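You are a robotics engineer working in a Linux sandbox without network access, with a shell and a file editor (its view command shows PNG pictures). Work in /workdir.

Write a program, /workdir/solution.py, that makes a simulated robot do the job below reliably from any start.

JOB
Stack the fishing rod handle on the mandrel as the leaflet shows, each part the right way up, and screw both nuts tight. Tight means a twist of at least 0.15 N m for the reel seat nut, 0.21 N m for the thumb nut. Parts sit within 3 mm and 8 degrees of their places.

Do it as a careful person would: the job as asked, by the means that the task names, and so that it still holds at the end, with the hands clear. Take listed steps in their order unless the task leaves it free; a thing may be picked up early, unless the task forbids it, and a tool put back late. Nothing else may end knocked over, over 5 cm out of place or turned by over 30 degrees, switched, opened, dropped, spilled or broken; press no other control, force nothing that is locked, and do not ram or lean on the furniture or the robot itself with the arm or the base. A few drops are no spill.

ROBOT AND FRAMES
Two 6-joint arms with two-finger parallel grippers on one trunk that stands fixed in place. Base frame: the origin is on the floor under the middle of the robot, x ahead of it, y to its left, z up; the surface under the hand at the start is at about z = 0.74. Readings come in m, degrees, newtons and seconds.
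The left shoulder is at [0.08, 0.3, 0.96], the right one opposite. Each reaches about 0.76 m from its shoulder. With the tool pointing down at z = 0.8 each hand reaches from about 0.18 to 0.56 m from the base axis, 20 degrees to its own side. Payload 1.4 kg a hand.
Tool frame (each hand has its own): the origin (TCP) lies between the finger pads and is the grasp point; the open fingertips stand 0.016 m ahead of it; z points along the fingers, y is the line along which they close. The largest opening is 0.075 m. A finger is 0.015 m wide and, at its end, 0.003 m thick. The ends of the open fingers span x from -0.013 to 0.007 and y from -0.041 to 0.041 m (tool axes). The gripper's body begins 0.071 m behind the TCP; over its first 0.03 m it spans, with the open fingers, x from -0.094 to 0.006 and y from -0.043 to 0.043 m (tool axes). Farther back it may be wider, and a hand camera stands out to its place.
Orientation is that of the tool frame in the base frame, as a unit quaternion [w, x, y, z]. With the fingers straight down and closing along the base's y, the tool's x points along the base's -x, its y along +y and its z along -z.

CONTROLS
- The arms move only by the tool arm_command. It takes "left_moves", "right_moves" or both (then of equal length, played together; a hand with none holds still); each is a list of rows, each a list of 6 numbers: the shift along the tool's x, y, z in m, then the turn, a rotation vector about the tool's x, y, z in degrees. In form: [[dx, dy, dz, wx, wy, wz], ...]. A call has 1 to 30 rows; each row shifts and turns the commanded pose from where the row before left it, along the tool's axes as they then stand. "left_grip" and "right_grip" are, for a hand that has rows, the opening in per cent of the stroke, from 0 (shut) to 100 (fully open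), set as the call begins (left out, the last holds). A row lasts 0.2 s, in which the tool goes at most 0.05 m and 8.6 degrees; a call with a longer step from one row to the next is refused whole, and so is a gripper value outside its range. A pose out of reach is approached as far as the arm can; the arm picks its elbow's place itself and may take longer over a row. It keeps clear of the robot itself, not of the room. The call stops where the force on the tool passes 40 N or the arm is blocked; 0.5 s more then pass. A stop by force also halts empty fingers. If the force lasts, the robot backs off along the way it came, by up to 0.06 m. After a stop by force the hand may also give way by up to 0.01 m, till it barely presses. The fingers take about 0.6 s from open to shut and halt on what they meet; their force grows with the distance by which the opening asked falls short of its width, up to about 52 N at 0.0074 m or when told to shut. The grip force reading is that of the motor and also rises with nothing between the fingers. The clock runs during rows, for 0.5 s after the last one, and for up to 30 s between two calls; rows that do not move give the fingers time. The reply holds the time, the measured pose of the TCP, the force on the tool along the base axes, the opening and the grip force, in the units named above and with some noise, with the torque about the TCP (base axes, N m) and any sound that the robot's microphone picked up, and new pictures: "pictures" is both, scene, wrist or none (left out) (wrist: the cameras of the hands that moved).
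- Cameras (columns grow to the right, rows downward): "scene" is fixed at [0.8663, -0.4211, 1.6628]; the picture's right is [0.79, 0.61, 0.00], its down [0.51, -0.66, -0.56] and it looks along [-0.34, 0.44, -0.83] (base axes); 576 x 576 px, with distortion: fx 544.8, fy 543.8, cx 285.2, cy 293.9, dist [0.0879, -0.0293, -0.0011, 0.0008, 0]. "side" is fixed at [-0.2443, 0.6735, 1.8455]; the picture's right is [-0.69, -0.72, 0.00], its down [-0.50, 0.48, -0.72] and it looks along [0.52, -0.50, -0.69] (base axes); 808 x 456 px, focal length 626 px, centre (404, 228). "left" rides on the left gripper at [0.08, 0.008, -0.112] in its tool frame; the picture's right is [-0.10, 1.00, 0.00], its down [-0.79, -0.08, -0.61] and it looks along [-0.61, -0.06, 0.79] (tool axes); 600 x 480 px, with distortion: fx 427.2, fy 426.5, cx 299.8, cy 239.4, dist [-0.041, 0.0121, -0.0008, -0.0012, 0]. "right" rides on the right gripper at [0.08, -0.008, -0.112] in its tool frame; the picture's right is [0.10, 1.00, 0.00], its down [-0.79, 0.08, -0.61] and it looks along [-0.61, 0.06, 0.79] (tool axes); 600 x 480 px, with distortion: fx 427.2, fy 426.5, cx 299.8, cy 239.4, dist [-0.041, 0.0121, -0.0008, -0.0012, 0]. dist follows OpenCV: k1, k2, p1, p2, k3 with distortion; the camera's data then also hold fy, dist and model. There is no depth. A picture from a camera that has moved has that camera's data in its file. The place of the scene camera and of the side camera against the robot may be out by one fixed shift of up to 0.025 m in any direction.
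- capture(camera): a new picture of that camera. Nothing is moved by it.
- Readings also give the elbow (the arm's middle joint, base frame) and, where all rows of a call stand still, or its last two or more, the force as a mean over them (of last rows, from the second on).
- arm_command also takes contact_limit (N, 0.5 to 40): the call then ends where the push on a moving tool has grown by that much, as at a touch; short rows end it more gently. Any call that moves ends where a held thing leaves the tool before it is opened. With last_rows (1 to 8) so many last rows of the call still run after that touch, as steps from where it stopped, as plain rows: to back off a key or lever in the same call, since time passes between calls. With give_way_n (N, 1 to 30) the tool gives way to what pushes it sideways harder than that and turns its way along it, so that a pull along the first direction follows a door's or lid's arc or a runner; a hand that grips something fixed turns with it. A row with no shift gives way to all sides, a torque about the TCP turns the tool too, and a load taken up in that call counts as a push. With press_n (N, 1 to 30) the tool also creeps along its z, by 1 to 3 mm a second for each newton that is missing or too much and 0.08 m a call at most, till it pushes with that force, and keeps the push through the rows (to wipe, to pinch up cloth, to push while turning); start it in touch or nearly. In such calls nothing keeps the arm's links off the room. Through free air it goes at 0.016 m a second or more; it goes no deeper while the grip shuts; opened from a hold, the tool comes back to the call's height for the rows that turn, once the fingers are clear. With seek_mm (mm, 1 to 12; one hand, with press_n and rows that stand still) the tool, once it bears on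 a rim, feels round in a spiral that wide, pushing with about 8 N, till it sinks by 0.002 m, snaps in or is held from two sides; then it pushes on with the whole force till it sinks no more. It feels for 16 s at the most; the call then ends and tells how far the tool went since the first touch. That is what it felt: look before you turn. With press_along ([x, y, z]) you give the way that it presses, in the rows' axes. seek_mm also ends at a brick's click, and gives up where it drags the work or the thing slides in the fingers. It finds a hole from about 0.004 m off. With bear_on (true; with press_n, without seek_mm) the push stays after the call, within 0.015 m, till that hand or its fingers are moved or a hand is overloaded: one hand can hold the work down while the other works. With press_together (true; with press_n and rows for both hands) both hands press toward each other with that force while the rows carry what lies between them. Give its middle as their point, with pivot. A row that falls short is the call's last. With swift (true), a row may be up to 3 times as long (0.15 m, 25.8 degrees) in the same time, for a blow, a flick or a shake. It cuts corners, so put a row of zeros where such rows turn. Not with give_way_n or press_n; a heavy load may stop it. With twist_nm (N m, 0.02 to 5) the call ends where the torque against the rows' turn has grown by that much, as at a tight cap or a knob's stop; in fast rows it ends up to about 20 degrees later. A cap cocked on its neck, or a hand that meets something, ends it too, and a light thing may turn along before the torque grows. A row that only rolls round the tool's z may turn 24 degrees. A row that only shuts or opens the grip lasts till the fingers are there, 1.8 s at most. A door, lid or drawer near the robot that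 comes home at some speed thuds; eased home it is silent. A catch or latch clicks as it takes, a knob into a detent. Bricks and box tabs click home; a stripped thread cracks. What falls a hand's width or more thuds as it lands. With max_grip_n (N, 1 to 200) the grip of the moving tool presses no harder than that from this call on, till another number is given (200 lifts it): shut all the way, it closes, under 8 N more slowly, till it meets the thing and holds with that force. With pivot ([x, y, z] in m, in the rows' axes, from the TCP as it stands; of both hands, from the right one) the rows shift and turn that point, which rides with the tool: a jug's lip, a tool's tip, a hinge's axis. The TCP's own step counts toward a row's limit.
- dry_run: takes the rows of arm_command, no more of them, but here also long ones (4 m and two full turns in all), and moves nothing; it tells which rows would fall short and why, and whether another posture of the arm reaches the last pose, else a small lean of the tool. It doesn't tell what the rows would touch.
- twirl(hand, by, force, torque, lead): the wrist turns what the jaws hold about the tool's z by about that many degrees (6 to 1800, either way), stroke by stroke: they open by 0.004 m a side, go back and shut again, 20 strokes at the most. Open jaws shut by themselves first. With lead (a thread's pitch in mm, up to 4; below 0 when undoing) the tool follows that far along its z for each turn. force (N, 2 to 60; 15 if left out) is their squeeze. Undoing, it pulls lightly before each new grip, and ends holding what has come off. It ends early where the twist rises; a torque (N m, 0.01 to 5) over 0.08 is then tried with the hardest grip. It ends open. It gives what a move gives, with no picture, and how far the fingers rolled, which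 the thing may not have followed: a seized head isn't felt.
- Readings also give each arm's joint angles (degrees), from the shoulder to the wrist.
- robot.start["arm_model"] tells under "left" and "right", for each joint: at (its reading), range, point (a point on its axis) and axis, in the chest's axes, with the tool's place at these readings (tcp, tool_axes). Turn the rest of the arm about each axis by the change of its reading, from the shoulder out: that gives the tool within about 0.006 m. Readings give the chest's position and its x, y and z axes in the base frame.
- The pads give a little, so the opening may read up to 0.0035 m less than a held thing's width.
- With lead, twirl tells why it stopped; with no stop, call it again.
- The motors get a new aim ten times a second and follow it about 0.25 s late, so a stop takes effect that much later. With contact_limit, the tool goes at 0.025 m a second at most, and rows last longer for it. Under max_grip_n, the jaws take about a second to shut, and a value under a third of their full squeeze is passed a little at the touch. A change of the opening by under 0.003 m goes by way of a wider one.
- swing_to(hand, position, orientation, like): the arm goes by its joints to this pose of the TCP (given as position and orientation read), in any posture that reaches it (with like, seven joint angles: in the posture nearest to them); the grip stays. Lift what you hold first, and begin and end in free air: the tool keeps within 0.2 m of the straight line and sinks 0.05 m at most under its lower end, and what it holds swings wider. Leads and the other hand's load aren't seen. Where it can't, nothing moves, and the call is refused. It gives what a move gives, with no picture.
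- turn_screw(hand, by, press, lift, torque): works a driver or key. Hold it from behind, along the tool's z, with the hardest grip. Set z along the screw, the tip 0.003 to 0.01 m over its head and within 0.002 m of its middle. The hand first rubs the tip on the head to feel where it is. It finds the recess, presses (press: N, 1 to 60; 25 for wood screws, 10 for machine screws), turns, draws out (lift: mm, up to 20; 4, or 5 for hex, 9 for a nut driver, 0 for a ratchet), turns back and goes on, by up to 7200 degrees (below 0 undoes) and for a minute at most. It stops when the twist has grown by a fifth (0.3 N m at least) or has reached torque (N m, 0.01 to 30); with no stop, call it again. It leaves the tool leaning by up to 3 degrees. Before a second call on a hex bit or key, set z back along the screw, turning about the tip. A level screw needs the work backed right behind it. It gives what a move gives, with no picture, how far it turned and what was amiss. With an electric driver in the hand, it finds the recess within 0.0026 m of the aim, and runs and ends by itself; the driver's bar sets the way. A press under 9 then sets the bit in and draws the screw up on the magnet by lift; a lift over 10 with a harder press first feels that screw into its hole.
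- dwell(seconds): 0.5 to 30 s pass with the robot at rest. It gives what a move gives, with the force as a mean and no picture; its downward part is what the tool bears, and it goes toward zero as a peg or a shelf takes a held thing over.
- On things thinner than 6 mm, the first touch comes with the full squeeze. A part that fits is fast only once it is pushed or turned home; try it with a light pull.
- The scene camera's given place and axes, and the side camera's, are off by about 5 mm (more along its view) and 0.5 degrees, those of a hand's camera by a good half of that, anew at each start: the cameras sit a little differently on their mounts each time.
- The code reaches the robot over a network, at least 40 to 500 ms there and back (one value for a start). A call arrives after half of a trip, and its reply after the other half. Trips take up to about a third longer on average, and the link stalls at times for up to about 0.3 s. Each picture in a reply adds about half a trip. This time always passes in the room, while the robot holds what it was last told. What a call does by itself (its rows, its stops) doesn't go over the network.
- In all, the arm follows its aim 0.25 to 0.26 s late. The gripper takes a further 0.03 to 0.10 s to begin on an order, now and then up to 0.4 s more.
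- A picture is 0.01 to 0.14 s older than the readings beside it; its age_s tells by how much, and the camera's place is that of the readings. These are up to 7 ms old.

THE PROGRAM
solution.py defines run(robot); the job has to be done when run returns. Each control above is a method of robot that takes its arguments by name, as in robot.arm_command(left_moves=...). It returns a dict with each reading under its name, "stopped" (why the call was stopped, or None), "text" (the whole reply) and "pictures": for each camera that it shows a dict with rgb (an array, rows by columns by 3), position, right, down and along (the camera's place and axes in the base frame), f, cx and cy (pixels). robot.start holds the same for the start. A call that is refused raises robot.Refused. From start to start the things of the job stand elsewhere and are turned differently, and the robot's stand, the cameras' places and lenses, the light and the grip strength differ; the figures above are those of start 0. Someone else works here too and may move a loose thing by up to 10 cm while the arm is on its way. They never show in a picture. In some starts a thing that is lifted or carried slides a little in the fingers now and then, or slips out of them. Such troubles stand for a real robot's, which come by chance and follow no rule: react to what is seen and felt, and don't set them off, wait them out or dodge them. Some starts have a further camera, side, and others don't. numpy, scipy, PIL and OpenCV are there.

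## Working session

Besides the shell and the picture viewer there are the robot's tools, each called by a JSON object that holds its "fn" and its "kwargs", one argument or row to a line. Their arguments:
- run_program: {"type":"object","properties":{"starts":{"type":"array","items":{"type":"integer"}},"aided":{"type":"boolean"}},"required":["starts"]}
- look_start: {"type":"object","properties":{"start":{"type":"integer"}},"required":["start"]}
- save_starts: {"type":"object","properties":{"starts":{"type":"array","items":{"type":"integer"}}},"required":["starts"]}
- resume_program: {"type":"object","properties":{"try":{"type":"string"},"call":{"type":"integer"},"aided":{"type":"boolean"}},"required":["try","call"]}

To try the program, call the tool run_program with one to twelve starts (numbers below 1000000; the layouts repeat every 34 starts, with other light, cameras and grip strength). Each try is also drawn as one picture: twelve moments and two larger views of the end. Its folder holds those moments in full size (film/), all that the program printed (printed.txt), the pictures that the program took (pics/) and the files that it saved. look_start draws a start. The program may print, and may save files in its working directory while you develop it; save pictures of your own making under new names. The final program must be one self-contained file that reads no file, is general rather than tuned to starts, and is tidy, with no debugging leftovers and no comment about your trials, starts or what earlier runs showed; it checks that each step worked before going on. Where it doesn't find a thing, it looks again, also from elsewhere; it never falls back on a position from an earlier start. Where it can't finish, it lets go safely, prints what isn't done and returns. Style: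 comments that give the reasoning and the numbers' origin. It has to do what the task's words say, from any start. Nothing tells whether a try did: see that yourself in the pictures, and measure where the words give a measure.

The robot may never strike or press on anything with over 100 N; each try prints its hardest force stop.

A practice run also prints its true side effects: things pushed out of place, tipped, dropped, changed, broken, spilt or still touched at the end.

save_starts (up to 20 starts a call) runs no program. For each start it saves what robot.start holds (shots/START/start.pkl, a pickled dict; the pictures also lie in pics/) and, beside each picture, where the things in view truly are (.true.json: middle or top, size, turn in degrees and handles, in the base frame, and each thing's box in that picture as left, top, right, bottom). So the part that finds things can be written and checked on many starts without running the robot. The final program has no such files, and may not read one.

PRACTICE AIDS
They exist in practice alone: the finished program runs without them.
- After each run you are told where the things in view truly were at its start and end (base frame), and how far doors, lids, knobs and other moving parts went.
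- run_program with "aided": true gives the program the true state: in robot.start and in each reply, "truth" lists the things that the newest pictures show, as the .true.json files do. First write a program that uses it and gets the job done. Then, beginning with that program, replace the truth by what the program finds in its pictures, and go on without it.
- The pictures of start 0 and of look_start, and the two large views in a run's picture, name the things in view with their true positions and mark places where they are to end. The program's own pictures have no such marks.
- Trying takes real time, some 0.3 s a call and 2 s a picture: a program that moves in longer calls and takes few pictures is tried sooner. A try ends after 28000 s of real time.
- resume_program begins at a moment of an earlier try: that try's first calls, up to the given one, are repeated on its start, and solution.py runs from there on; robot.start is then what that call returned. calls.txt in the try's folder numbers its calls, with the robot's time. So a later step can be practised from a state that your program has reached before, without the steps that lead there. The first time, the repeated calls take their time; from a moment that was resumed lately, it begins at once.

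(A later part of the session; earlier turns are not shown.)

{"fn": "run_program", "kwargs": {
  "starts": [38,39,40,41,42,43,44,45,46,47,48,49]
}}

```text
start 38: the program ran to its end; ended at 1326 s after 787 calls; force stops 0; side effects: none; picture: runs/036_start38/film.png
truly, at the start (base frame, m): butt cap middle [0.371, 0.242, 0.758], turned -66.0 degrees; dark burl ring middle [0.4, 0.397, 0.755], turned -66.0 degrees; cork ring middle [0.345, 0.301, 0.762], turned -66.0 degrees; green burl ring middle [0.453, 0.278, 0.755], turned -66.0 degrees; cork ring middle [0.318, 0.36, 0.762], turned -66.0 degrees; red burl ring middle [0.427, 0.337, 0.755], turned -66.0 degrees; trim ring middle [0.425, -0.203, 0.753], turned -94.0 degrees; reel seat middle [0.51, -0.274, 0.793], turned -94.0 degrees; wooden insert middle [0.39, 0.042, 0.759], turned -81.0 degrees; sliding hood middle [0.42, -0.268, 0.755], turned -94.0 degrees; cushion ring middle [0.486, -0.142, 0.759], turned -94.0 degrees; tapered foregrip middle [0.386, 0.319, 0.764], turned -66.0 degrees; winding check middle [0.47, -0.206, 0.753], turned -94.0 degrees; clamp washer middle [0.429, -0.138, 0.758], turned -94.0 degrees; reel seat nut middle [0.518, -0.209, 0.754], turned -94.0 degrees; thumb nut middle [0.403, -0.003, 0.747], turned -91.0 degrees
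truly, at the end (base frame, m): butt cap middle [0.5, 0.06, 0.773], turned -111.0 degrees; dark burl ring middle [0.5, 0.06, 0.788], turned -100.0 degrees; cork ring middle [0.5, 0.06, 0.807], turned -138.0 degrees; green burl ring middle [0.5, 0.06, 0.826], turned -102.0 degrees; cork ring middle [0.5, 0.06, 0.845], turned -151.0 degrees; reel seat middle [0.5, 0.06, 0.923], turned -68.0 degrees; wooden insert middle [0.5, 0.06, 0.914], turned -74.0 degrees; tapered foregrip middle [0.5, 0.06, 0.982], turned -100.0 degrees; winding check middle [0.5, 0.06, 1.001], turned -60.0 degrees; clamp washer middle [0.5, 0.06, 1.007], turned -48.0 degrees; reel seat nut middle [0.5, 0.06, 0.955], turned -87.0 degrees; thumb nut middle [0.5, 0.06, 1.014], turned 164.0 degrees; ring board middle [0.386, 0.319, 0.744], turned -66.0 degrees; fittings board middle [0.47, -0.206, 0.752], turned -94.0 degrees; leaflet middle [0.711, -0.171, 0.873], turned -95.0 degrees
red burl ring: it isn't where it was
winding check: it left the fingers
All parts are stacked and both nuts are tight.

start 39: the program ran to its end; ended at 1574 s after 764 calls; force stops 0; side effects: none; picture: runs/036_start39/film.png
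truly, at the start (base frame, m): butt cap middle [0.438, 0.244, 0.758], turned -98.0 degrees; dark burl ring middle [0.545, 0.36, 0.755], turned -98.0 degrees; cork ring middle [0.447, 0.308, 0.762], turned -98.0 degrees; green burl ring middle [0.527, 0.231, 0.755], turned -98.0 degrees; cork ring middle [0.456, 0.372, 0.762], turned -98.0 degrees; red burl ring middle [0.536, 0.296, 0.755], turned -98.0 degrees; trim ring middle [0.468, -0.2, 0.753], turned -77.0 degrees; reel seat middle [0.571, -0.243, 0.793], turned -77.0 degrees; wooden insert middle [0.382, 0.06, 0.759], turned -69.0 degrees; sliding hood middle [0.483, -0.263, 0.755], turned -77.0 degrees; cushion ring middle [0.509, -0.124, 0.759], turned -77.0 degrees; tapered foregrip middle [0.491, 0.302, 0.764], turned -98.0 degrees; winding check middle [0.512, -0.19, 0.753], turned -77.0 degrees; clamp washer middle [0.453, -0.137, 0.758], turned -77.0 degrees; reel seat nut middle [0.559, -0.179, 0.754], turned -77.0 degrees; thumb nut middle [0.581, 0.027, 0.747], turned -78.0 degrees
truly, at the end (base frame, m): butt cap middle [0.5, 0.06, 0.773], turned -118.0 degrees; dark burl ring middle [0.5, 0.06, 0.788], turned -139.0 degrees; cork ring middle [0.5, 0.06, 0.807], turned -29.0 degrees; green burl ring middle [0.5, 0.06, 0.826], turned -126.0 degrees; cork ring middle [0.5, 0.06, 0.845], turned -136.0 degrees; red burl ring middle [0.5, 0.06, 0.864], turned -136.0 degrees; trim ring middle [0.5, 0.06, 0.874], turned -58.0 degrees; reel seat middle [0.5, 0.06, 0.922], turned -30.0 degrees; wooden insert middle [0.5, 0.06, 0.913], turned -61.0 degrees; sliding hood middle [0.5, 0.06, 0.939], turned -40.0 degrees; cushion ring middle [0.5, 0.059, 0.947], turned -47.0 degrees; tapered foregrip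 middle [0.5, 0.06, 0.981], turned -134.0 degrees; winding check middle [0.5, 0.06, 1.001], turned -21.0 degrees; clamp washer middle [0.5, 0.06, 1.006], turned -58.0 degrees; reel seat nut middle [0.5, 0.06, 0.955], turned -64.0 degrees; thumb nut middle [0.581, 0.026, 0.747], turned -91.0 degrees
cork ring: it left the fingers
cork ring: it isn't on the rod
winding check: the fingers didn't close on it
winding check: it left the fingers
thumb nut: it left the fingers
Stopped: no thumb nut is in sight. Not done: thumb nut.

start 40: the program did not end by itself; ended at 130 s after 61 calls; force stops 0; side effects: none; picture: runs/036_start40/film.png
truly, at the start (base frame, m): butt cap middle [0.408, 0.272, 0.758], turned -110.0 degrees; dark burl ring middle [0.537, 0.363, 0.755], turned -110.0 degrees; cork ring middle [0.43, 0.333, 0.762], turned -110.0 degrees; green burl ring middle [0.493, 0.241, 0.755], turned -110.0 degrees; cork ring middle [0.453, 0.394, 0.762], turned -110.0 degrees; red burl ring middle [0.515, 0.302, 0.755], turned -110.0 degrees; trim ring middle [0.467, -0.211, 0.753], turned -70.0 degrees; reel seat middle [0.574, -0.242, 0.793], turned -70.0 degrees; wooden insert middle [0.351, 0.04, 0.759], turned -52.0 degrees; sliding hood middle [0.489, -0.272, 0.755], turned -70.0 degrees; cushion ring middle [0.499, -0.13, 0.759], turned -70.0 degrees; tapered foregrip middle [0.473, 0.317, 0.764], turned -110.0 degrees; winding check middle [0.51, -0.196, 0.753], turned -70.0 degrees; clamp washer middle [0.445, -0.149, 0.758], turned -70.0 degrees; reel seat nut middle [0.555, -0.179, 0.754], turned -70.0 degrees; thumb nut middle [0.582, 0.019, 0.747], turned -78.0 degrees
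truly, at the end (base frame, m): butt cap middle [0.408, 0.272, 0.758], turned -110.0 degrees; dark burl ring middle [0.537, 0.363, 0.755], turned -110.0 degrees; cork ring middle [0.43, 0.333, 0.762], turned -110.0 degrees; green burl ring middle [0.493, 0.241, 0.755], turned -110.0 degrees; cork ring middle [0.453, 0.394, 0.762], turned -110.0 degrees; red burl ring middle [0.515, 0.302, 0.755], turned -110.0 degrees; trim ring middle [0.467, -0.211, 0.753], turned -70.0 degrees; reel seat middle [0.574, -0.242, 0.793], turned -70.0 degrees; wooden insert middle [0.351, 0.04, 0.759], turned -52.0 degrees; sliding hood middle [0.489, -0.272, 0.755], turned -70.0 degrees; cushion ring middle [0.499, -0.13, 0.759], turned -70.0 degrees; tapered foregrip middle [0.473, 0.317, 0.764], turned -110.0 degrees; winding check middle [0.51, -0.196, 0.753], turned -70.0 degrees; clamp washer middle [0.445, -0.149, 0.758], turned -70.0 degrees; reel seat nut middle [0.555, -0.179, 0.754], turned -70.0 degrees; thumb nut middle [0.582, 0.019, 0.747], turned -78.0 degrees

start 41: the program did not end by itself; ended at 119 s after 60 calls; force stops 0; side effects: none; picture: runs/036_start41/film.png
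truly, at the start (base frame, m): butt cap middle [0.463, 0.295, 0.758], turned -113.0 degrees; dark burl ring middle [0.596, 0.379, 0.755], turned -113.0 degrees; cork ring middle [0.488, 0.355, 0.762], turned -113.0 degrees; green burl ring middle [0.545, 0.26, 0.755], turned -113.0 degrees; cork ring middle [0.514, 0.415, 0.762], turned -113.0 degrees; red burl ring middle [0.571, 0.32, 0.755], turned -113.0 degrees; trim ring middle [0.429, -0.212, 0.753], turned -102.0 degrees; reel seat middle [0.503, -0.295, 0.793], turned -102.0 degrees; wooden insert middle [0.352, 0.081, 0.759], turned -124.0 degrees; sliding hood middle [0.415, -0.276, 0.755], turned -102.0 degrees; cushion ring middle [0.499, -0.161, 0.759], turned -102.0 degrees; tapered foregrip middle [0.529, 0.337, 0.764], turned -113.0 degrees; winding check middle [0.473, -0.222, 0.753], turned -102.0 degrees; clamp washer middle [0.443, -0.149, 0.758], turned -102.0 degrees; reel seat nut middle [0.52, -0.232, 0.754], turned -102.0 degrees; thumb nut middle [0.402, -0.011, 0.747], turned -109.0 degrees
truly, at the end (base frame, m): butt cap middle [0.463, 0.295, 0.758], turned -113.0 degrees; dark burl ring middle [0.596, 0.379, 0.755], turned -113.0 degrees; cork ring middle [0.488, 0.355, 0.762], turned -113.0 degrees; green burl ring middle [0.545, 0.26, 0.755], turned -113.0 degrees; cork ring middle [0.514, 0.415, 0.762], turned -113.0 degrees; red burl ring middle [0.571, 0.32, 0.755], turned -113.0 degrees; trim ring middle [0.429, -0.212, 0.753], turned -102.0 degrees; reel seat middle [0.503, -0.295, 0.793], turned -102.0 degrees; wooden insert middle [0.352, 0.081, 0.759], turned -124.0 degrees; sliding hood middle [0.415, -0.276, 0.755], turned -102.0 degrees; cushion ring middle [0.499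, -0.161, 0.759], turned -102.0 degrees; tapered foregrip middle [0.529, 0.337, 0.764], turned -113.0 degrees; winding check middle [0.473, -0.222, 0.753], turned -102.0 degrees; clamp washer middle [0.443, -0.149, 0.758], turned -102.0 degrees; reel seat nut middle [0.52, -0.232, 0.754], turned -102.0 degrees; thumb nut middle [0.402, -0.011, 0.747], turned -109.0 degrees

start 42: the program ran to its end; ended at 609 s after 192 calls; force stops 0; side effects: none; picture: runs/036_start42/film.png
truly, at the start (base frame, m): butt cap middle [0.474, 0.261, 0.758], turned -108.0 degrees; dark burl ring middle [0.6, 0.356, 0.755], turned -108.0 degrees; cork ring middle [0.494, 0.322, 0.762], turned -108.0 degrees; green burl ring middle [0.559, 0.233, 0.755], turned -108.0 degrees; cork ring middle [0.514, 0.384, 0.762], turned -108.0 degrees; red burl ring middle [0.58, 0.294, 0.755], turned -108.0 degrees; trim ring middle [0.475, -0.191, 0.753], turned -121.0 degrees; reel seat middle [0.518, -0.294, 0.793], turned -121.0 degrees; wooden insert middle [0.405, 0.189, 0.759], turned -72.0 degrees; sliding hood middle [0.441, -0.247, 0.755], turned -121.0 degrees; cushion ring middle [0.557, -0.165, 0.759], turned -121.0 degrees; tapered foregrip middle [0.537, 0.308, 0.764], turned -108.0 degrees; winding check middle [0.513, -0.215, 0.753], turned -121.0 degrees; clamp washer middle [0.509, -0.136, 0.758], turned -121.0 degrees; reel seat nut middle [0.555, -0.239, 0.754], turned -121.0 degrees; thumb nut middle [0.343, 0.064, 0.747], turned -76.0 degrees
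truly, at the end (base frame, m): butt cap middle [0.152, 0.298, 0.749], turned -87.0 degrees; dark burl ring middle [0.6, 0.356, 0.755], turned -108.0 degrees; cork ring middle [0.494, 0.323, 0.762], turned -108.0 degrees; green burl ring middle [0.559, 0.233, 0.755], turned -108.0 degrees; cork ring middle [0.514, 0.384, 0.762], turned -108.0 degrees; red burl ring middle [0.58, 0.294, 0.755], turned -108.0 degrees; trim ring middle [0.475, -0.191, 0.753], turned -121.0 degrees; reel seat middle [0.518, -0.294, 0.793], turned -121.0 degrees; wooden insert middle [0.405, 0.189, 0.759], turned -72.0 degrees; sliding hood middle [0.441, -0.247, 0.755], turned -121.0 degrees; cushion ring middle [0.557, -0.165, 0.759], turned -121.0 degrees; tapered foregrip middle [0.537, 0.308, 0.764], turned -108.0 degrees; winding check middle [0.513, -0.215, 0.753], turned -121.0 degrees; clamp washer middle [0.509, -0.136, 0.758], turned -121.0 degrees; reel seat nut middle [0.555, -0.239, 0.754], turned -121.0 degrees; thumb nut middle [0.343, 0.064, 0.747], turned -76.0 degrees
butt cap: it left the fingers
butt cap: it isn't on the rod
Stopped: no butt cap is in sight. Not done: butt cap, dark burl ring, cork ring, green burl ring, cork ring, red burl ring, trim ring, reel seat, wooden insert, sliding hood, cushion ring, reel seat nut, tapered foregrip, winding check, clamp washer, thumb nut.

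start 43: the program ran to its end; ended at 1134 s after 763 calls; force stops 0; side effects: none; picture: runs/036_start43/film.png
truly, at the start (base frame, m): butt cap middle [0.518, 0.284, 0.758], turned -113.0 degrees; dark burl ring middle [0.651, 0.369, 0.755], turned -113.0 degrees; cork ring middle [0.543, 0.344, 0.762], turned -113.0 degrees; green burl ring middle [0.601, 0.249, 0.755], turned -113.0 degrees; cork ring middle [0.568, 0.404, 0.762], turned -113.0 degrees; red burl ring middle [0.626, 0.309, 0.755], turned -113.0 degrees; trim ring middle [0.396, -0.206, 0.753], turned -74.0 degrees; reel seat middle [0.501, -0.243, 0.793], turned -74.0 degrees; wooden insert middle [0.495, 0.177, 0.759], turned -94.0 degrees; sliding hood middle [0.414, -0.268, 0.755], turned -74.0 degrees; cushion ring middle [0.433, -0.127, 0.759], turned -74.0 degrees; tapered foregrip middle [0.585, 0.326, 0.764], turned -113.0 degrees; winding check middle [0.439, -0.193, 0.753], turned -74.0 degrees; clamp washer middle [0.378, -0.143, 0.758], turned -74.0 degrees; reel seat nut middle [0.485, -0.18, 0.754], turned -74.0 degrees; thumb nut middle [0.371, 0.056, 0.747], turned -78.0 degrees
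truly, at the end (base frame, m): butt cap middle [0.5, 0.06, 0.773], turned -147.0 degrees; dark burl ring middle [0.5, 0.06, 0.788], turned -141.0 degrees; cork ring middle [0.5, 0.06, 0.807], turned -146.0 degrees; green burl ring middle [0.5, 0.06, 0.826], turned -137.0 degrees; cork ring middle [0.5, 0.06, 0.845], turned -154.0 degrees; red burl ring middle [0.5, 0.06, 0.864], turned 149.0 degrees; trim ring middle [0.5, 0.06, 0.875], turned -54.0 degrees; reel seat middle [0.5, 0.06, 0.923], turned -39.0 degrees; wooden insert middle [0.5, 0.06, 0.914], turned -107.0 degrees; sliding hood middle [0.499, 0.061, 0.939], turned -41.0 degrees; cushion ring middle [0.5, 0.06, 0.948], turned -53.0 degrees; tapered foregrip middle [0.5, 0.061, 0.982], turned -143.0 degrees; winding check middle [0.499, 0.06, 1.001], turned -66.0 degrees; clamp washer middle [0.5, 0.06, 1.007], turned -50.0 degrees; reel seat nut middle [0.5, 0.06, 0.955], turned -68.0 degrees; thumb nut middle [0.5, 0.06, 1.014], turned -178.0 degrees
winding check: the fingers didn't close on it
All parts are stacked and both nuts are tight.

start 44: the program did not end by itself; ended at 123 s after 63 calls; force stops 0; side effects: none; picture: runs/036_start44/film.png
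truly, at the start (base frame, m): butt cap middle [0.534, 0.216, 0.758], turned -86.0 degrees; dark burl ring middle [0.615, 0.352, 0.755], turned -86.0 degrees; cork ring middle [0.53, 0.281, 0.762], turned -86.0 degrees; green burl ring middle [0.623, 0.222, 0.755], turned -86.0 degrees; cork ring middle [0.526, 0.346, 0.762], turned -86.0 degrees; red burl ring middle [0.619, 0.287, 0.755], turned -86.0 degrees; trim ring middle [0.419, -0.213, 0.753], turned -68.0 degrees; reel seat middle [0.526, -0.239, 0.793], turned -68.0 degrees; wooden insert middle [0.429, 0.186, 0.759], turned -66.0 degrees; sliding hood middle [0.443, -0.273, 0.755], turned -68.0 degrees; cushion ring middle [0.447, -0.131, 0.759], turned -68.0 degrees; tapered foregrip middle [0.575, 0.284, 0.764], turned -86.0 degrees; winding check middle [0.46, -0.196, 0.753], turned -68.0 degrees; clamp washer middle [0.394, -0.152, 0.758], turned -68.0 degrees; reel seat nut middle [0.505, -0.178, 0.754], turned -68.0 degrees; thumb nut middle [0.343, 0.019, 0.747], turned -55.0 degrees
truly, at the end (base frame, m): butt cap middle [0.534, 0.216, 0.758], turned -86.0 degrees; dark burl ring middle [0.615, 0.352, 0.755], turned -86.0 degrees; cork ring middle [0.53, 0.281, 0.762], turned -86.0 degrees; green burl ring middle [0.623, 0.222, 0.755], turned -86.0 degrees; cork ring middle [0.526, 0.346, 0.762], turned -86.0 degrees; red burl ring middle [0.619, 0.287, 0.755], turned -86.0 degrees; trim ring middle [0.419, -0.213, 0.753], turned -68.0 degrees; reel seat middle [0.526, -0.239, 0.793], turned -68.0 degrees; wooden insert middle [0.429, 0.186, 0.759], turned -66.0 degrees; sliding hood middle [0.443, -0.273, 0.755], turned -68.0 degrees; cushion ring middle [0.447, -0.131, 0.759], turned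 -68.0 degrees; tapered foregrip middle [0.575, 0.284, 0.764], turned -86.0 degrees; winding check middle [0.46, -0.196, 0.753], turned -68.0 degrees; clamp washer middle [0.394, -0.152, 0.758], turned -68.0 degrees; reel seat nut middle [0.505, -0.178, 0.754], turned -68.0 degrees; thumb nut middle [0.343, 0.019, 0.747], turned -55.0 degrees

start 45: the program ran to its end; ended at 1358 s after 809 calls; force stops 0; side effects: none; picture: runs/036_start45/film.png
truly, at the start (base frame, m): butt cap middle [0.454, 0.244, 0.758], turned -83.0 degrees; dark burl ring middle [0.527, 0.384, 0.755], turned -83.0 degrees; cork ring middle [0.446, 0.308, 0.762], turned -83.0 degrees; green burl ring middle [0.544, 0.255, 0.755], turned -83.0 degrees; cork ring middle [0.438, 0.373, 0.762], turned -83.0 degrees; red burl ring middle [0.535, 0.32, 0.755], turned -83.0 degrees; trim ring middle [0.41, -0.181, 0.753], turned -87.0 degrees; reel seat middle [0.502, -0.242, 0.793], turned -87.0 degrees; wooden insert middle [0.474, 0.153, 0.759], turned -87.0 degrees; sliding hood middle [0.413, -0.246, 0.755], turned -87.0 degrees; cushion ring middle [0.464, -0.114, 0.759], turned -87.0 degrees; tapered foregrip middle [0.491, 0.314, 0.764], turned -83.0 degrees; winding check middle [0.455, -0.179, 0.753], turned -87.0 degrees; clamp washer middle [0.407, -0.116, 0.758], turned -87.0 degrees; reel seat nut middle [0.503, -0.177, 0.754], turned -87.0 degrees; thumb nut middle [0.405, -0.038, 0.747], turned -95.0 degrees
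truly, at the end (base frame, m): butt cap middle [0.5, 0.06, 0.773], turned -92.0 degrees; dark burl ring middle [0.5, 0.06, 0.788], turned -102.0 degrees; cork ring middle [0.5, 0.06, 0.807], turned -113.0 degrees; green burl ring middle [0.5, 0.06, 0.826], turned -101.0 degrees; cork ring middle [0.5, 0.06, 0.845], turned -79.0 degrees; red burl ring middle [0.5, 0.059, 0.864], turned -30.0 degrees; trim ring middle [0.5, 0.059, 0.875], turned -68.0 degrees; reel seat middle [0.5, 0.059, 0.923], turned -67.0 degrees; wooden insert middle [0.5, 0.06, 0.914], turned -113.0 degrees; sliding hood middle [0.5, 0.059, 0.939], turned -43.0 degrees; cushion ring middle [0.501, 0.06, 0.948], turned -71.0 degrees; tapered foregrip middle [0.5, 0.059, 0.982], turned -110.0 degrees; winding check middle [0.5, 0.06, 1.001], turned -66.0 degrees; clamp washer middle [0.5, 0.06, 1.007], turned -52.0 degrees; reel seat nut middle [0.5, 0.06, 0.955], turned -96.0 degrees; thumb nut middle [0.5, 0.06, 1.014], turned 160.0 degrees
cork ring: it left the fingers
cork ring: it isn't on the rod
sliding hood: it is upside down
sliding hood: it is the other way round
All parts are stacked and both nuts are tight.

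start 46: the program ran to its end; ended at 642 s after 189 calls; force stops 0; side effects: rod butt on the floor; picture: runs/036_start46/film.png
truly, at the start (base frame, m): butt cap middle [0.535, 0.25, 0.758], turned -88.0 degrees; dark burl ring middle [0.62, 0.383, 0.755], turned -88.0 degrees; cork ring middle [0.533, 0.315, 0.762], turned -88.0 degrees; green burl ring middle [0.625, 0.253, 0.755], turned -88.0 degrees; cork ring middle [0.53, 0.38, 0.762], turned -88.0 degrees; red burl ring middle [0.623, 0.318, 0.755], turned -88.0 degrees; trim ring middle [0.403, -0.196, 0.753], turned -80.0 degrees; reel seat middle [0.503, -0.244, 0.793], turned -80.0 degrees; wooden insert middle [0.523, 0.179, 0.759], turned -97.0 degrees; sliding hood middle [0.414, -0.26, 0.755], turned -80.0 degrees; cushion ring middle [0.448, -0.122, 0.759], turned -80.0 degrees; tapered foregrip middle [0.578, 0.316, 0.764], turned -88.0 degrees; winding check middle [0.447, -0.188, 0.753], turned -80.0 degrees; clamp washer middle [0.392, -0.132, 0.758], turned -80.0 degrees; reel seat nut middle [0.495, -0.18, 0.754], turned -80.0 degrees; thumb nut middle [0.35, 0.089, 0.747], turned -93.0 degrees
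truly, at the end (base frame, m): butt cap middle [0.001, 0.29, 0.014], turned -21.0 degrees; dark burl ring middle [0.62, 0.383, 0.755], turned -88.0 degrees; cork ring middle [0.533, 0.315, 0.762], turned -88.0 degrees; green burl ring middle [0.625, 0.253, 0.755], turned -88.0 degrees; cork ring middle [0.53, 0.38, 0.762], turned -88.0 degrees; red burl ring middle [0.623, 0.318, 0.755], turned -88.0 degrees; trim ring middle [0.403, -0.196, 0.753], turned -80.0 degrees; reel seat middle [0.503, -0.244, 0.793], turned -80.0 degrees; wooden insert middle [0.523, 0.179, 0.759], turned -97.0 degrees; sliding hood middle [0.414, -0.26, 0.755], turned -80.0 degrees; cushion ring middle [0.448, -0.122, 0.759], turned -80.0 degrees; tapered foregrip middle [0.578, 0.316, 0.764], turned -88.0 degrees; winding check middle [0.447, -0.188, 0.753], turned -80.0 degrees; clamp washer middle [0.392, -0.132, 0.758], turned -80.0 degrees; reel seat nut middle [0.495, -0.18, 0.754], turned -80.0 degrees; thumb nut middle [0.35, 0.089, 0.747], turned -93.0 degrees
butt cap: it left the fingers
butt cap: it isn't on the rod
Stopped: no butt cap is in sight. Not done: butt cap, dark burl ring, cork ring, green burl ring, cork ring, red burl ring, trim ring, reel seat, wooden insert, sliding hood, cushion ring, reel seat nut, tapered foregrip, winding check, clamp washer, thumb nut.

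start 47: the program ran to its end; ended at 1087 s after 399 calls; force stops 0; side effects: none; picture: runs/036_start47/film.png
truly, at the start (base frame, m): butt cap middle [0.57, 0.223, 0.758], turned -89.0 degrees; dark burl ring middle [0.659, 0.354, 0.755], turned -89.0 degrees; cork ring middle [0.569, 0.288, 0.762], turned -89.0 degrees; green burl ring middle [0.66, 0.224, 0.755], turned -89.0 degrees; cork ring middle [0.569, 0.353, 0.762], turned -89.0 degrees; red burl ring middle [0.659, 0.289, 0.755], turned -89.0 degrees; trim ring middle [0.4, -0.217, 0.753], turned -87.0 degrees; reel seat middle [0.493, -0.277, 0.793], turned -87.0 degrees; wooden insert middle [0.572, 0.144, 0.759], turned -118.0 degrees; sliding hood middle [0.403, -0.282, 0.755], turned -87.0 degrees; cushion ring middle [0.454, -0.149, 0.759], turned -87.0 degrees; tapered foregrip middle [0.614, 0.288, 0.764], turned -89.0 degrees; winding check middle [0.445, -0.215, 0.753], turned -87.0 degrees; clamp washer middle [0.397, -0.152, 0.758], turned -87.0 degrees; reel seat nut middle [0.493, -0.212, 0.754], turned -87.0 degrees; thumb nut middle [0.462, -0.074, 0.747], turned -97.0 degrees
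truly, at the end (base frame, m): butt cap middle [0.5, 0.06, 0.773], turned -101.0 degrees; dark burl ring middle [0.5, 0.06, 0.788], turned -101.0 degrees; cork ring middle [0.5, 0.06, 0.845], turned -116.0 degrees; green burl ring middle [0.5, 0.06, 0.826], turned -125.0 degrees; cork ring middle [0.5, 0.06, 0.807], turned -125.0 degrees; red burl ring middle [0.5, 0.06, 0.864], turned -137.0 degrees; trim ring middle [0.501, 0.06, 0.874], turned -121.0 degrees; reel seat middle [0.5, 0.06, 0.922], turned -51.0 degrees; wooden insert middle [0.795, 0.122, 0.751], turned -91.0 degrees; sliding hood middle [0.403, -0.281, 0.755], turned -87.0 degrees; cushion ring middle [0.454, -0.149, 0.759], turned -87.0 degrees; tapered foregrip middle [0.614, 0.288, 0.764], turned -89.0 degrees; winding check middle [0.445, -0.214, 0.753], turned -87.0 degrees; clamp washer middle [0.397, -0.151, 0.758], turned -87.0 degrees; reel seat nut middle [0.493, -0.212, 0.754], turned -87.0 degrees; thumb nut middle [0.462, -0.074, 0.747], turned -97.0 degrees
trim ring: it isn't where it was
wooden insert: it left the fingers
wooden insert: it isn't on the rod
Stopped: no wooden insert is in sight. Not done: wooden insert, sliding hood, cushion ring, reel seat nut, tapered foregrip, winding check, clamp washer, thumb nut.

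start 48: the program did not end by itself; ended at 123 s after 62 calls; force stops 0; side effects: none; picture: runs/036_start48/film.png
truly, at the start (base frame, m): butt cap middle [0.418, 0.253, 0.758], turned -75.0 degrees; dark burl ring middle [0.471, 0.402, 0.755], turned -75.0 degrees; cork ring middle [0.401, 0.316, 0.762], turned -75.0 degrees; green burl ring middle [0.505, 0.276, 0.755], turned -75.0 degrees; cork ring middle [0.384, 0.379, 0.762], turned -75.0 degrees; red burl ring middle [0.488, 0.339, 0.755], turned -75.0 degrees; trim ring middle [0.327, -0.201, 0.753], turned -81.0 degrees; reel seat middle [0.426, -0.251, 0.793], turned -81.0 degrees; wooden insert middle [0.542, 0.171, 0.759], turned -115.0 degrees; sliding hood middle [0.337, -0.265, 0.755], turned -81.0 degrees; cushion ring middle [0.374, -0.128, 0.759], turned -81.0 degrees; tapered foregrip middle [0.444, 0.327, 0.764], turned -75.0 degrees; winding check middle [0.372, -0.194, 0.753], turned -81.0 degrees; clamp washer middle [0.317, -0.136, 0.758], turned -81.0 degrees; reel seat nut middle [0.419, -0.186, 0.754], turned -81.0 degrees; thumb nut middle [0.396, -0.034, 0.747], turned -64.0 degrees
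truly, at the end (base frame, m): butt cap middle [0.418, 0.253, 0.758], turned -75.0 degrees; dark burl ring middle [0.471, 0.402, 0.755], turned -75.0 degrees; cork ring middle [0.401, 0.316, 0.762], turned -75.0 degrees; green burl ring middle [0.505, 0.276, 0.755], turned -75.0 degrees; cork ring middle [0.384, 0.379, 0.762], turned -75.0 degrees; red burl ring middle [0.488, 0.339, 0.755], turned -75.0 degrees; trim ring middle [0.327, -0.201, 0.753], turned -81.0 degrees; reel seat middle [0.426, -0.251, 0.793], turned -81.0 degrees; wooden insert middle [0.542, 0.171, 0.759], turned -115.0 degrees; sliding hood middle [0.337, -0.265, 0.755], turned -81.0 degrees; cushion ring middle [0.374, -0.128, 0.759], turned -81.0 degrees; tapered foregrip middle [0.444, 0.327, 0.764], turned -75.0 degrees; winding check middle [0.372, -0.194, 0.753], turned -81.0 degrees; clamp washer middle [0.317, -0.136, 0.758], turned -81.0 degrees; reel seat nut middle [0.419, -0.186, 0.754], turned -81.0 degrees; thumb nut middle [0.396, -0.034, 0.747], turned -64.0 degrees

start 49: the program ran to its end; ended at 1244 s after 782 calls; force stops 0; side effects: none; picture: runs/036_start49/film.png
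truly, at the start (base frame, m): butt cap middle [0.456, 0.199, 0.758], turned -114.0 degrees; dark burl ring middle [0.591, 0.281, 0.755], turned -114.0 degrees; cork ring middle [0.482, 0.258, 0.762], turned -114.0 degrees; green burl ring middle [0.538, 0.162, 0.755], turned -114.0 degrees; cork ring middle [0.509, 0.318, 0.762], turned -114.0 degrees; red burl ring middle [0.564, 0.221, 0.755], turned -114.0 degrees; trim ring middle [0.423, -0.289, 0.753], turned -89.0 degrees; reel seat middle [0.513, -0.353, 0.793], turned -89.0 degrees; wooden insert middle [0.482, 0.074, 0.759], turned -91.0 degrees; sliding hood middle [0.423, -0.354, 0.755], turned -89.0 degrees; cushion ring middle [0.479, -0.223, 0.759], turned -89.0 degrees; tapered foregrip middle [0.523, 0.24, 0.764], turned -114.0 degrees; winding check middle [0.468, -0.288, 0.753], turned -89.0 degrees; clamp washer middle [0.422, -0.224, 0.758], turned -89.0 degrees; reel seat nut middle [0.516, -0.288, 0.754], turned -89.0 degrees; thumb nut middle [0.37, -0.019, 0.747], turned -119.0 degrees
truly, at the end (base frame, m): butt cap middle [0.5, -0.04, 0.773], turned -145.0 degrees; dark burl ring middle [0.5, -0.04, 0.788], turned -147.0 degrees; cork ring middle [0.5, -0.04, 0.807], turned -110.0 degrees; green burl ring middle [0.5, -0.04, 0.826], turned -137.0 degrees; cork ring middle [0.5, -0.04, 0.845], turned -150.0 degrees; red burl ring middle [0.5, -0.04, 0.864], turned 144.0 degrees; trim ring middle [0.5, -0.04, 0.875], turned -60.0 degrees; reel seat middle [0.5, -0.04, 0.923], turned -54.0 degrees; wooden insert middle [0.5, -0.039, 0.914], turned -123.0 degrees; sliding hood middle [0.501, -0.04, 0.939], turned -81.0 degrees; cushion ring middle [0.501, -0.039, 0.948], turned -140.0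 degrees; tapered foregrip middle [0.5, -0.04, 0.982], turned -145.0 degrees; winding check middle [0.5, -0.04, 1.001], turned -36.0 degrees; clamp washer middle [0.5, -0.04, 1.007], turned -59.0 degrees; reel seat nut middle [0.5, -0.04, 0.955], turned -101.0 degrees; thumb nut middle [0.5, -0.04, 1.014], turned 118.0 degrees
cork ring: it isn't where it was
winding check: the fingers didn't close on it
All parts are stacked and both nuts are tight.
```

```bash
cd /workdir; for s in 40 41 44 48; do echo "--$s"; ls runs/036_start$s; tail -n 5 runs/036_start$s/printed.txt | cut -c1-300; tail -n 3 runs/036_start$s/out.txt | cut -c1-200; done; python3 dev/ev.py '036_*'; free -m
```

```text
--40
calls.txt
crops.pkl
film
film.png
keep.pkl
log.pkl
out.txt
pics
printed.txt
solution.py
  #59 arm t130/683 R1 [ 318.9 -338.8  946.8] F[-1.6 -0.5 -0.8] Tz-0.02 g75.0/0
  #60 cap t0/684 scene
  #61 cap t0/685 side
--41
calls.txt
crops.pkl
film
film.png
keep.pkl
log.pkl
out.txt
pics
printed.txt
solution.py
  #58 arm t118/597 R1 [ 320.3 -339.9  947.5] F[-0.2  0.7 -0.6] Tz-0.02 g75.0/0
  #59 cap t0/598 scene
  #60 cap t0/599 side
--44
calls.txt
crops.pkl
film
film.png
keep.pkl
log.pkl
out.txt
pics
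printed.txt
solution.py
  #62 arm t122/648 L9 [580.  318.5 846.6] F[ 0.1 -0.4 -0.3] Tz-0.01 g74.9/0
  #63 cap t0/649 left
inspect 3 0.79 [622.3 285.2 755.3] [ 0.  0. 10.] 748.9 []
--48
calls.txt
crops.pkl
film
film.png
keep.pkl
log.pkl
out.txt
pics
printed.txt
solution.py
  #60 arm t123/639 R1 [ 319.4 -341.5  955. ] F[-0.5  0.8 -0.8] Tz-0.02 g75.1/0
  #61 cap t0/640 scene
  #62 cap t0/641 side
# 036_start38
burl ring@186 l-78/52 !188isn't where was I203:.83(402,381,0) l-6/52
ing check@572 r0/52 !597left f. I612:.35(510,-271,89)
# 036_start39
cork ring@111 l0/52 !121left f. !129isn't on rod I140:.71(386,26,90) l-78/-10<90>
ing check@547 r0/52 !560f. didn't close  I574:.72(525,-182,0) r30/52 !602left f. I617:.36(572,-239,91) I623:.21(504,40,28)
thumb nut@646 r18/40p10 !659left f. I671:.29(592,-254,91) I677:.34(443,-134,95) I683:.12(431,395,115) I688:.32(516,54,89) I697:.38(502,-122,93) I703:.38(502,-121,95) I714:.25(551,-94,34) I721:.32(459,15,32) I730:.24(512,-121,94) I748:.30(591,-254,91) !762thumb nut.
# 036_start40
# 036_start41
# 036_start42
butt cap@59 l0/52 !68left f. !75isn't on rod I90:-0.07(254,-124,0) I99:-0.06(236,-76,0) I120:.31(463,105,24) I132:.40(681,-392,93) I140:.43(516,-293,0) I148:.22(522,126,52) I156:.28(467,107,180) I168:.20(514,-13,41) I174:.32(470,-4,33) I182:.37(520,-293,96) I190:.29(468,0,40) !190butt cap, dark b
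# 036_start43
ing check@530 r0/52 !540f. didn't close  I552:.36(393,-294,63) I558:.31(503,-239,0) I564:.72(454,-184,0) r30/52
# 036_start44
 I63:.79(622,285,0)
# 036_start45
cork ring@158 l0/52 !168left f. !176isn't on rod I190:.80(363,178,0) l-6/52
ding hood@324 r0/52 !359is upside down r30/55<-180>p5 !368is other way rou r-30/52
# 036_start46
 I63:.79(621,321,0)
butt cap@68 l0/52 !77left f. !84isn't on rod I101:.32(471,122,39) I113:.26(464,109,0) I125:.31(702,-275,34) I133:.39(498,-241,0) I143:.25(487,132,126) I157:.34(466,4,37) I163:.31(464,20,0) I171:.25(506,5,34) I177:.33(467,4,41) I185:.34(500,-242,87) !187butt cap, dark b
# 036_start47
 I63:.80(660,287,0)
trim ring@217 r0/52 !222isn't where was I235:.83(393,-184,0) r54/52
en insert@286 l0/52 !297left f. !304isn't on rod I320:.42(462,100,93) I331:.41(460,17,89) I349:.45(642,-347,51) I355:.51(642,-347,36) I379:.39(474,13,91) I389:.54(639,-347,37) I397:.49(500,58,61) !397wooden insert, s
# 036_start48
# 036_start49
cork ring@107 l0/52 !112isn't where was I125:.78(464,201,0) l-24/52
ing check@544 r0/52 !554f. didn't close  I569:.31(516,-350,96) I575:.40(486,-66,152) I581:.74(482,-287,0) r-30/52
               total        used        free      shared  buff/cache   available
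Mem:            3984         387        3395          13         438        3596
Swap:              0           0           0
```

```bash
cd /workdir && dmesg 2>/dev/null | grep -i -E "oom|killed" | tail -5 | cut -c1-220; for x in 42:68 46:77 47:297 39:121 45:168 39:659 38:597 39:602; do s=${x%:*}; n=${x#*:}; echo "--$s"; grep -E "^  #($((n-2))|$((n-1))|$n) " runs/036_start$s/out.txt | cut -c1-260; done
```

```text
--42
  #66 arm t134/676 L1 [468.8 262.2 758.1] F[ 0.2 -0.7 -0.2] Tz-0.04 g27.9/23
  #67 arm t136/678 L6 [467.5 262.8 801.6] F[ 0.9  0.3 -0.9] Tz0.02 g27.7/23
  #68 arm t140/684 L15 [ 496.8   69.8 1054.5] F[ 1.4 -1.2  1.3] Tz0.01 g0.6/0 heard: thud stopped in row 15 (left hand): the held thing left the tool; the commanded pose is now the measured one
--46
  #75 arm t166/736 L1 [523.4 246.3 778.1] F[-0.1  0.   0.3] Tz0.01 g28.5/22
  #76 arm t168/738 L6 [522.1 246.6 822.5] F[-0.6  0.6 -0.9] Tz0.0 g28.5/22
  #77 arm t173/744 L15 [ 488.7   60.4 1072. ] F[-0.7  0.1 -0.9] Tz0.04 g0.6/0 heard: thud, thud, thud, thud stopped in row 15 (left hand): the held thing left the tool; the commanded pose is now the measured one
--47
  #295 arm t531/1127 L1 [566.9 147.2 766.9] F[-1.9  1.4  2. ] Tz0.01 g22.0/26
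  #296 arm t533/1130 L6 [566.6 147.3 811.7] F[ 1.6 -1.1 -0.3] Tz0.01 g21.9/26
  #297 arm t538/1135 L15 [ 495.4   69.8 1071. ] F[-0.6  0.5 -0.7] Tz0.0 g0.8/0 heard: thud stopped in row 15 (left hand): the held thing left the tool; the commanded pose is now the measured one
--39
  #119 arm t213/803 L1 [438.3 309.4 762.4] F[ 0.2 -0.2  1.1] Tz0.01 g27.8/26
  #120 arm t215/805 L6 [437.5 308.3 808. ] F[ 0.2  0.3 -2.3] Tz-0.01 g27.9/26
  #121 arm t219/810 L16 [ 492.5   67.5 1060.4] F[ 0.9 -1.4  1.2] Tz0.01 g0.0/0 heard: thud stopped in row 16 (left hand): the held thing left the tool; the commanded pose is now the measured one
--45
  #166 arm t300/848 L1 [426.9 371.3 773.4] F[ 0.1  0.5 -0.7] Tz0.01 g28.4/21
  #167 arm t302/850 L6 [427.2 371.1 817. ] F[ 0.5 -0.4 -1.3] Tz-0.01 g28.4/20
  #168 arm t306/855 L17 [ 463.6   78.  1071. ] F[ 1.  -0.5  0.9] Tz-0.03 g0.0/0 heard: thud stopped in row 15 (left hand): the held thing left the tool; the commanded pose is now the measured one
--39
  #657 arm t979/2478 R1 [579.5  26.4 762.7] F[-2.1 -0.8 -0.2] Tz0.02 g45.9/0
  #658 arm t980/2479 R1 [580.   26.5 763. ] F[ 1.  -0.5  0.3] Tz-0.02 g28.3/25
  #659 arm t983/2481 R6 [578.4  26.2 805.6] F[-0.3  0.8 -0.3] Tz0.01 g0.0/2 stopped in row 6 (right hand): the held thing left the tool; the commanded pose is now the measured one
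--38
  #595 arm t948/2709 R1 [ 494.1   52.6 1047.5] F[-0.6 -0.7  0.4] Tz0.01 g17.5/3
  #596 arm t950/2711 R4 [ 494.3   54.1 1037. ] F[0.3 1.  0.2] Tz0.03 g17.5/2
  #597 arm t952/2714 R3 [ 494.5   53.7 1030.9] F[ 2.   1.6 -1.1] Tz0.09 g7.3/14 stopped in row 3 (right hand): the held thing left the tool; the commanded pose is now the measured one
--39
  #600 arm t884/2371 R4 [ 498.    55.8 1039.5] F[0.  0.  1.6] Tz0.01 g17.2/3
  #601 arm t885/2372 R2 [ 499.    56.9 1037.6] F[0.  1.  3.8] Tz0.02 g17.2/4
  #602 arm t886/2374 R13 [ 494.4   54.1 1032.7] F[-0.6 -1.7 -0.7] Tz0.1 g7.4/26 stopped in row 4 (right hand): the held thing left the tool; the commanded pose is now the measured one
```

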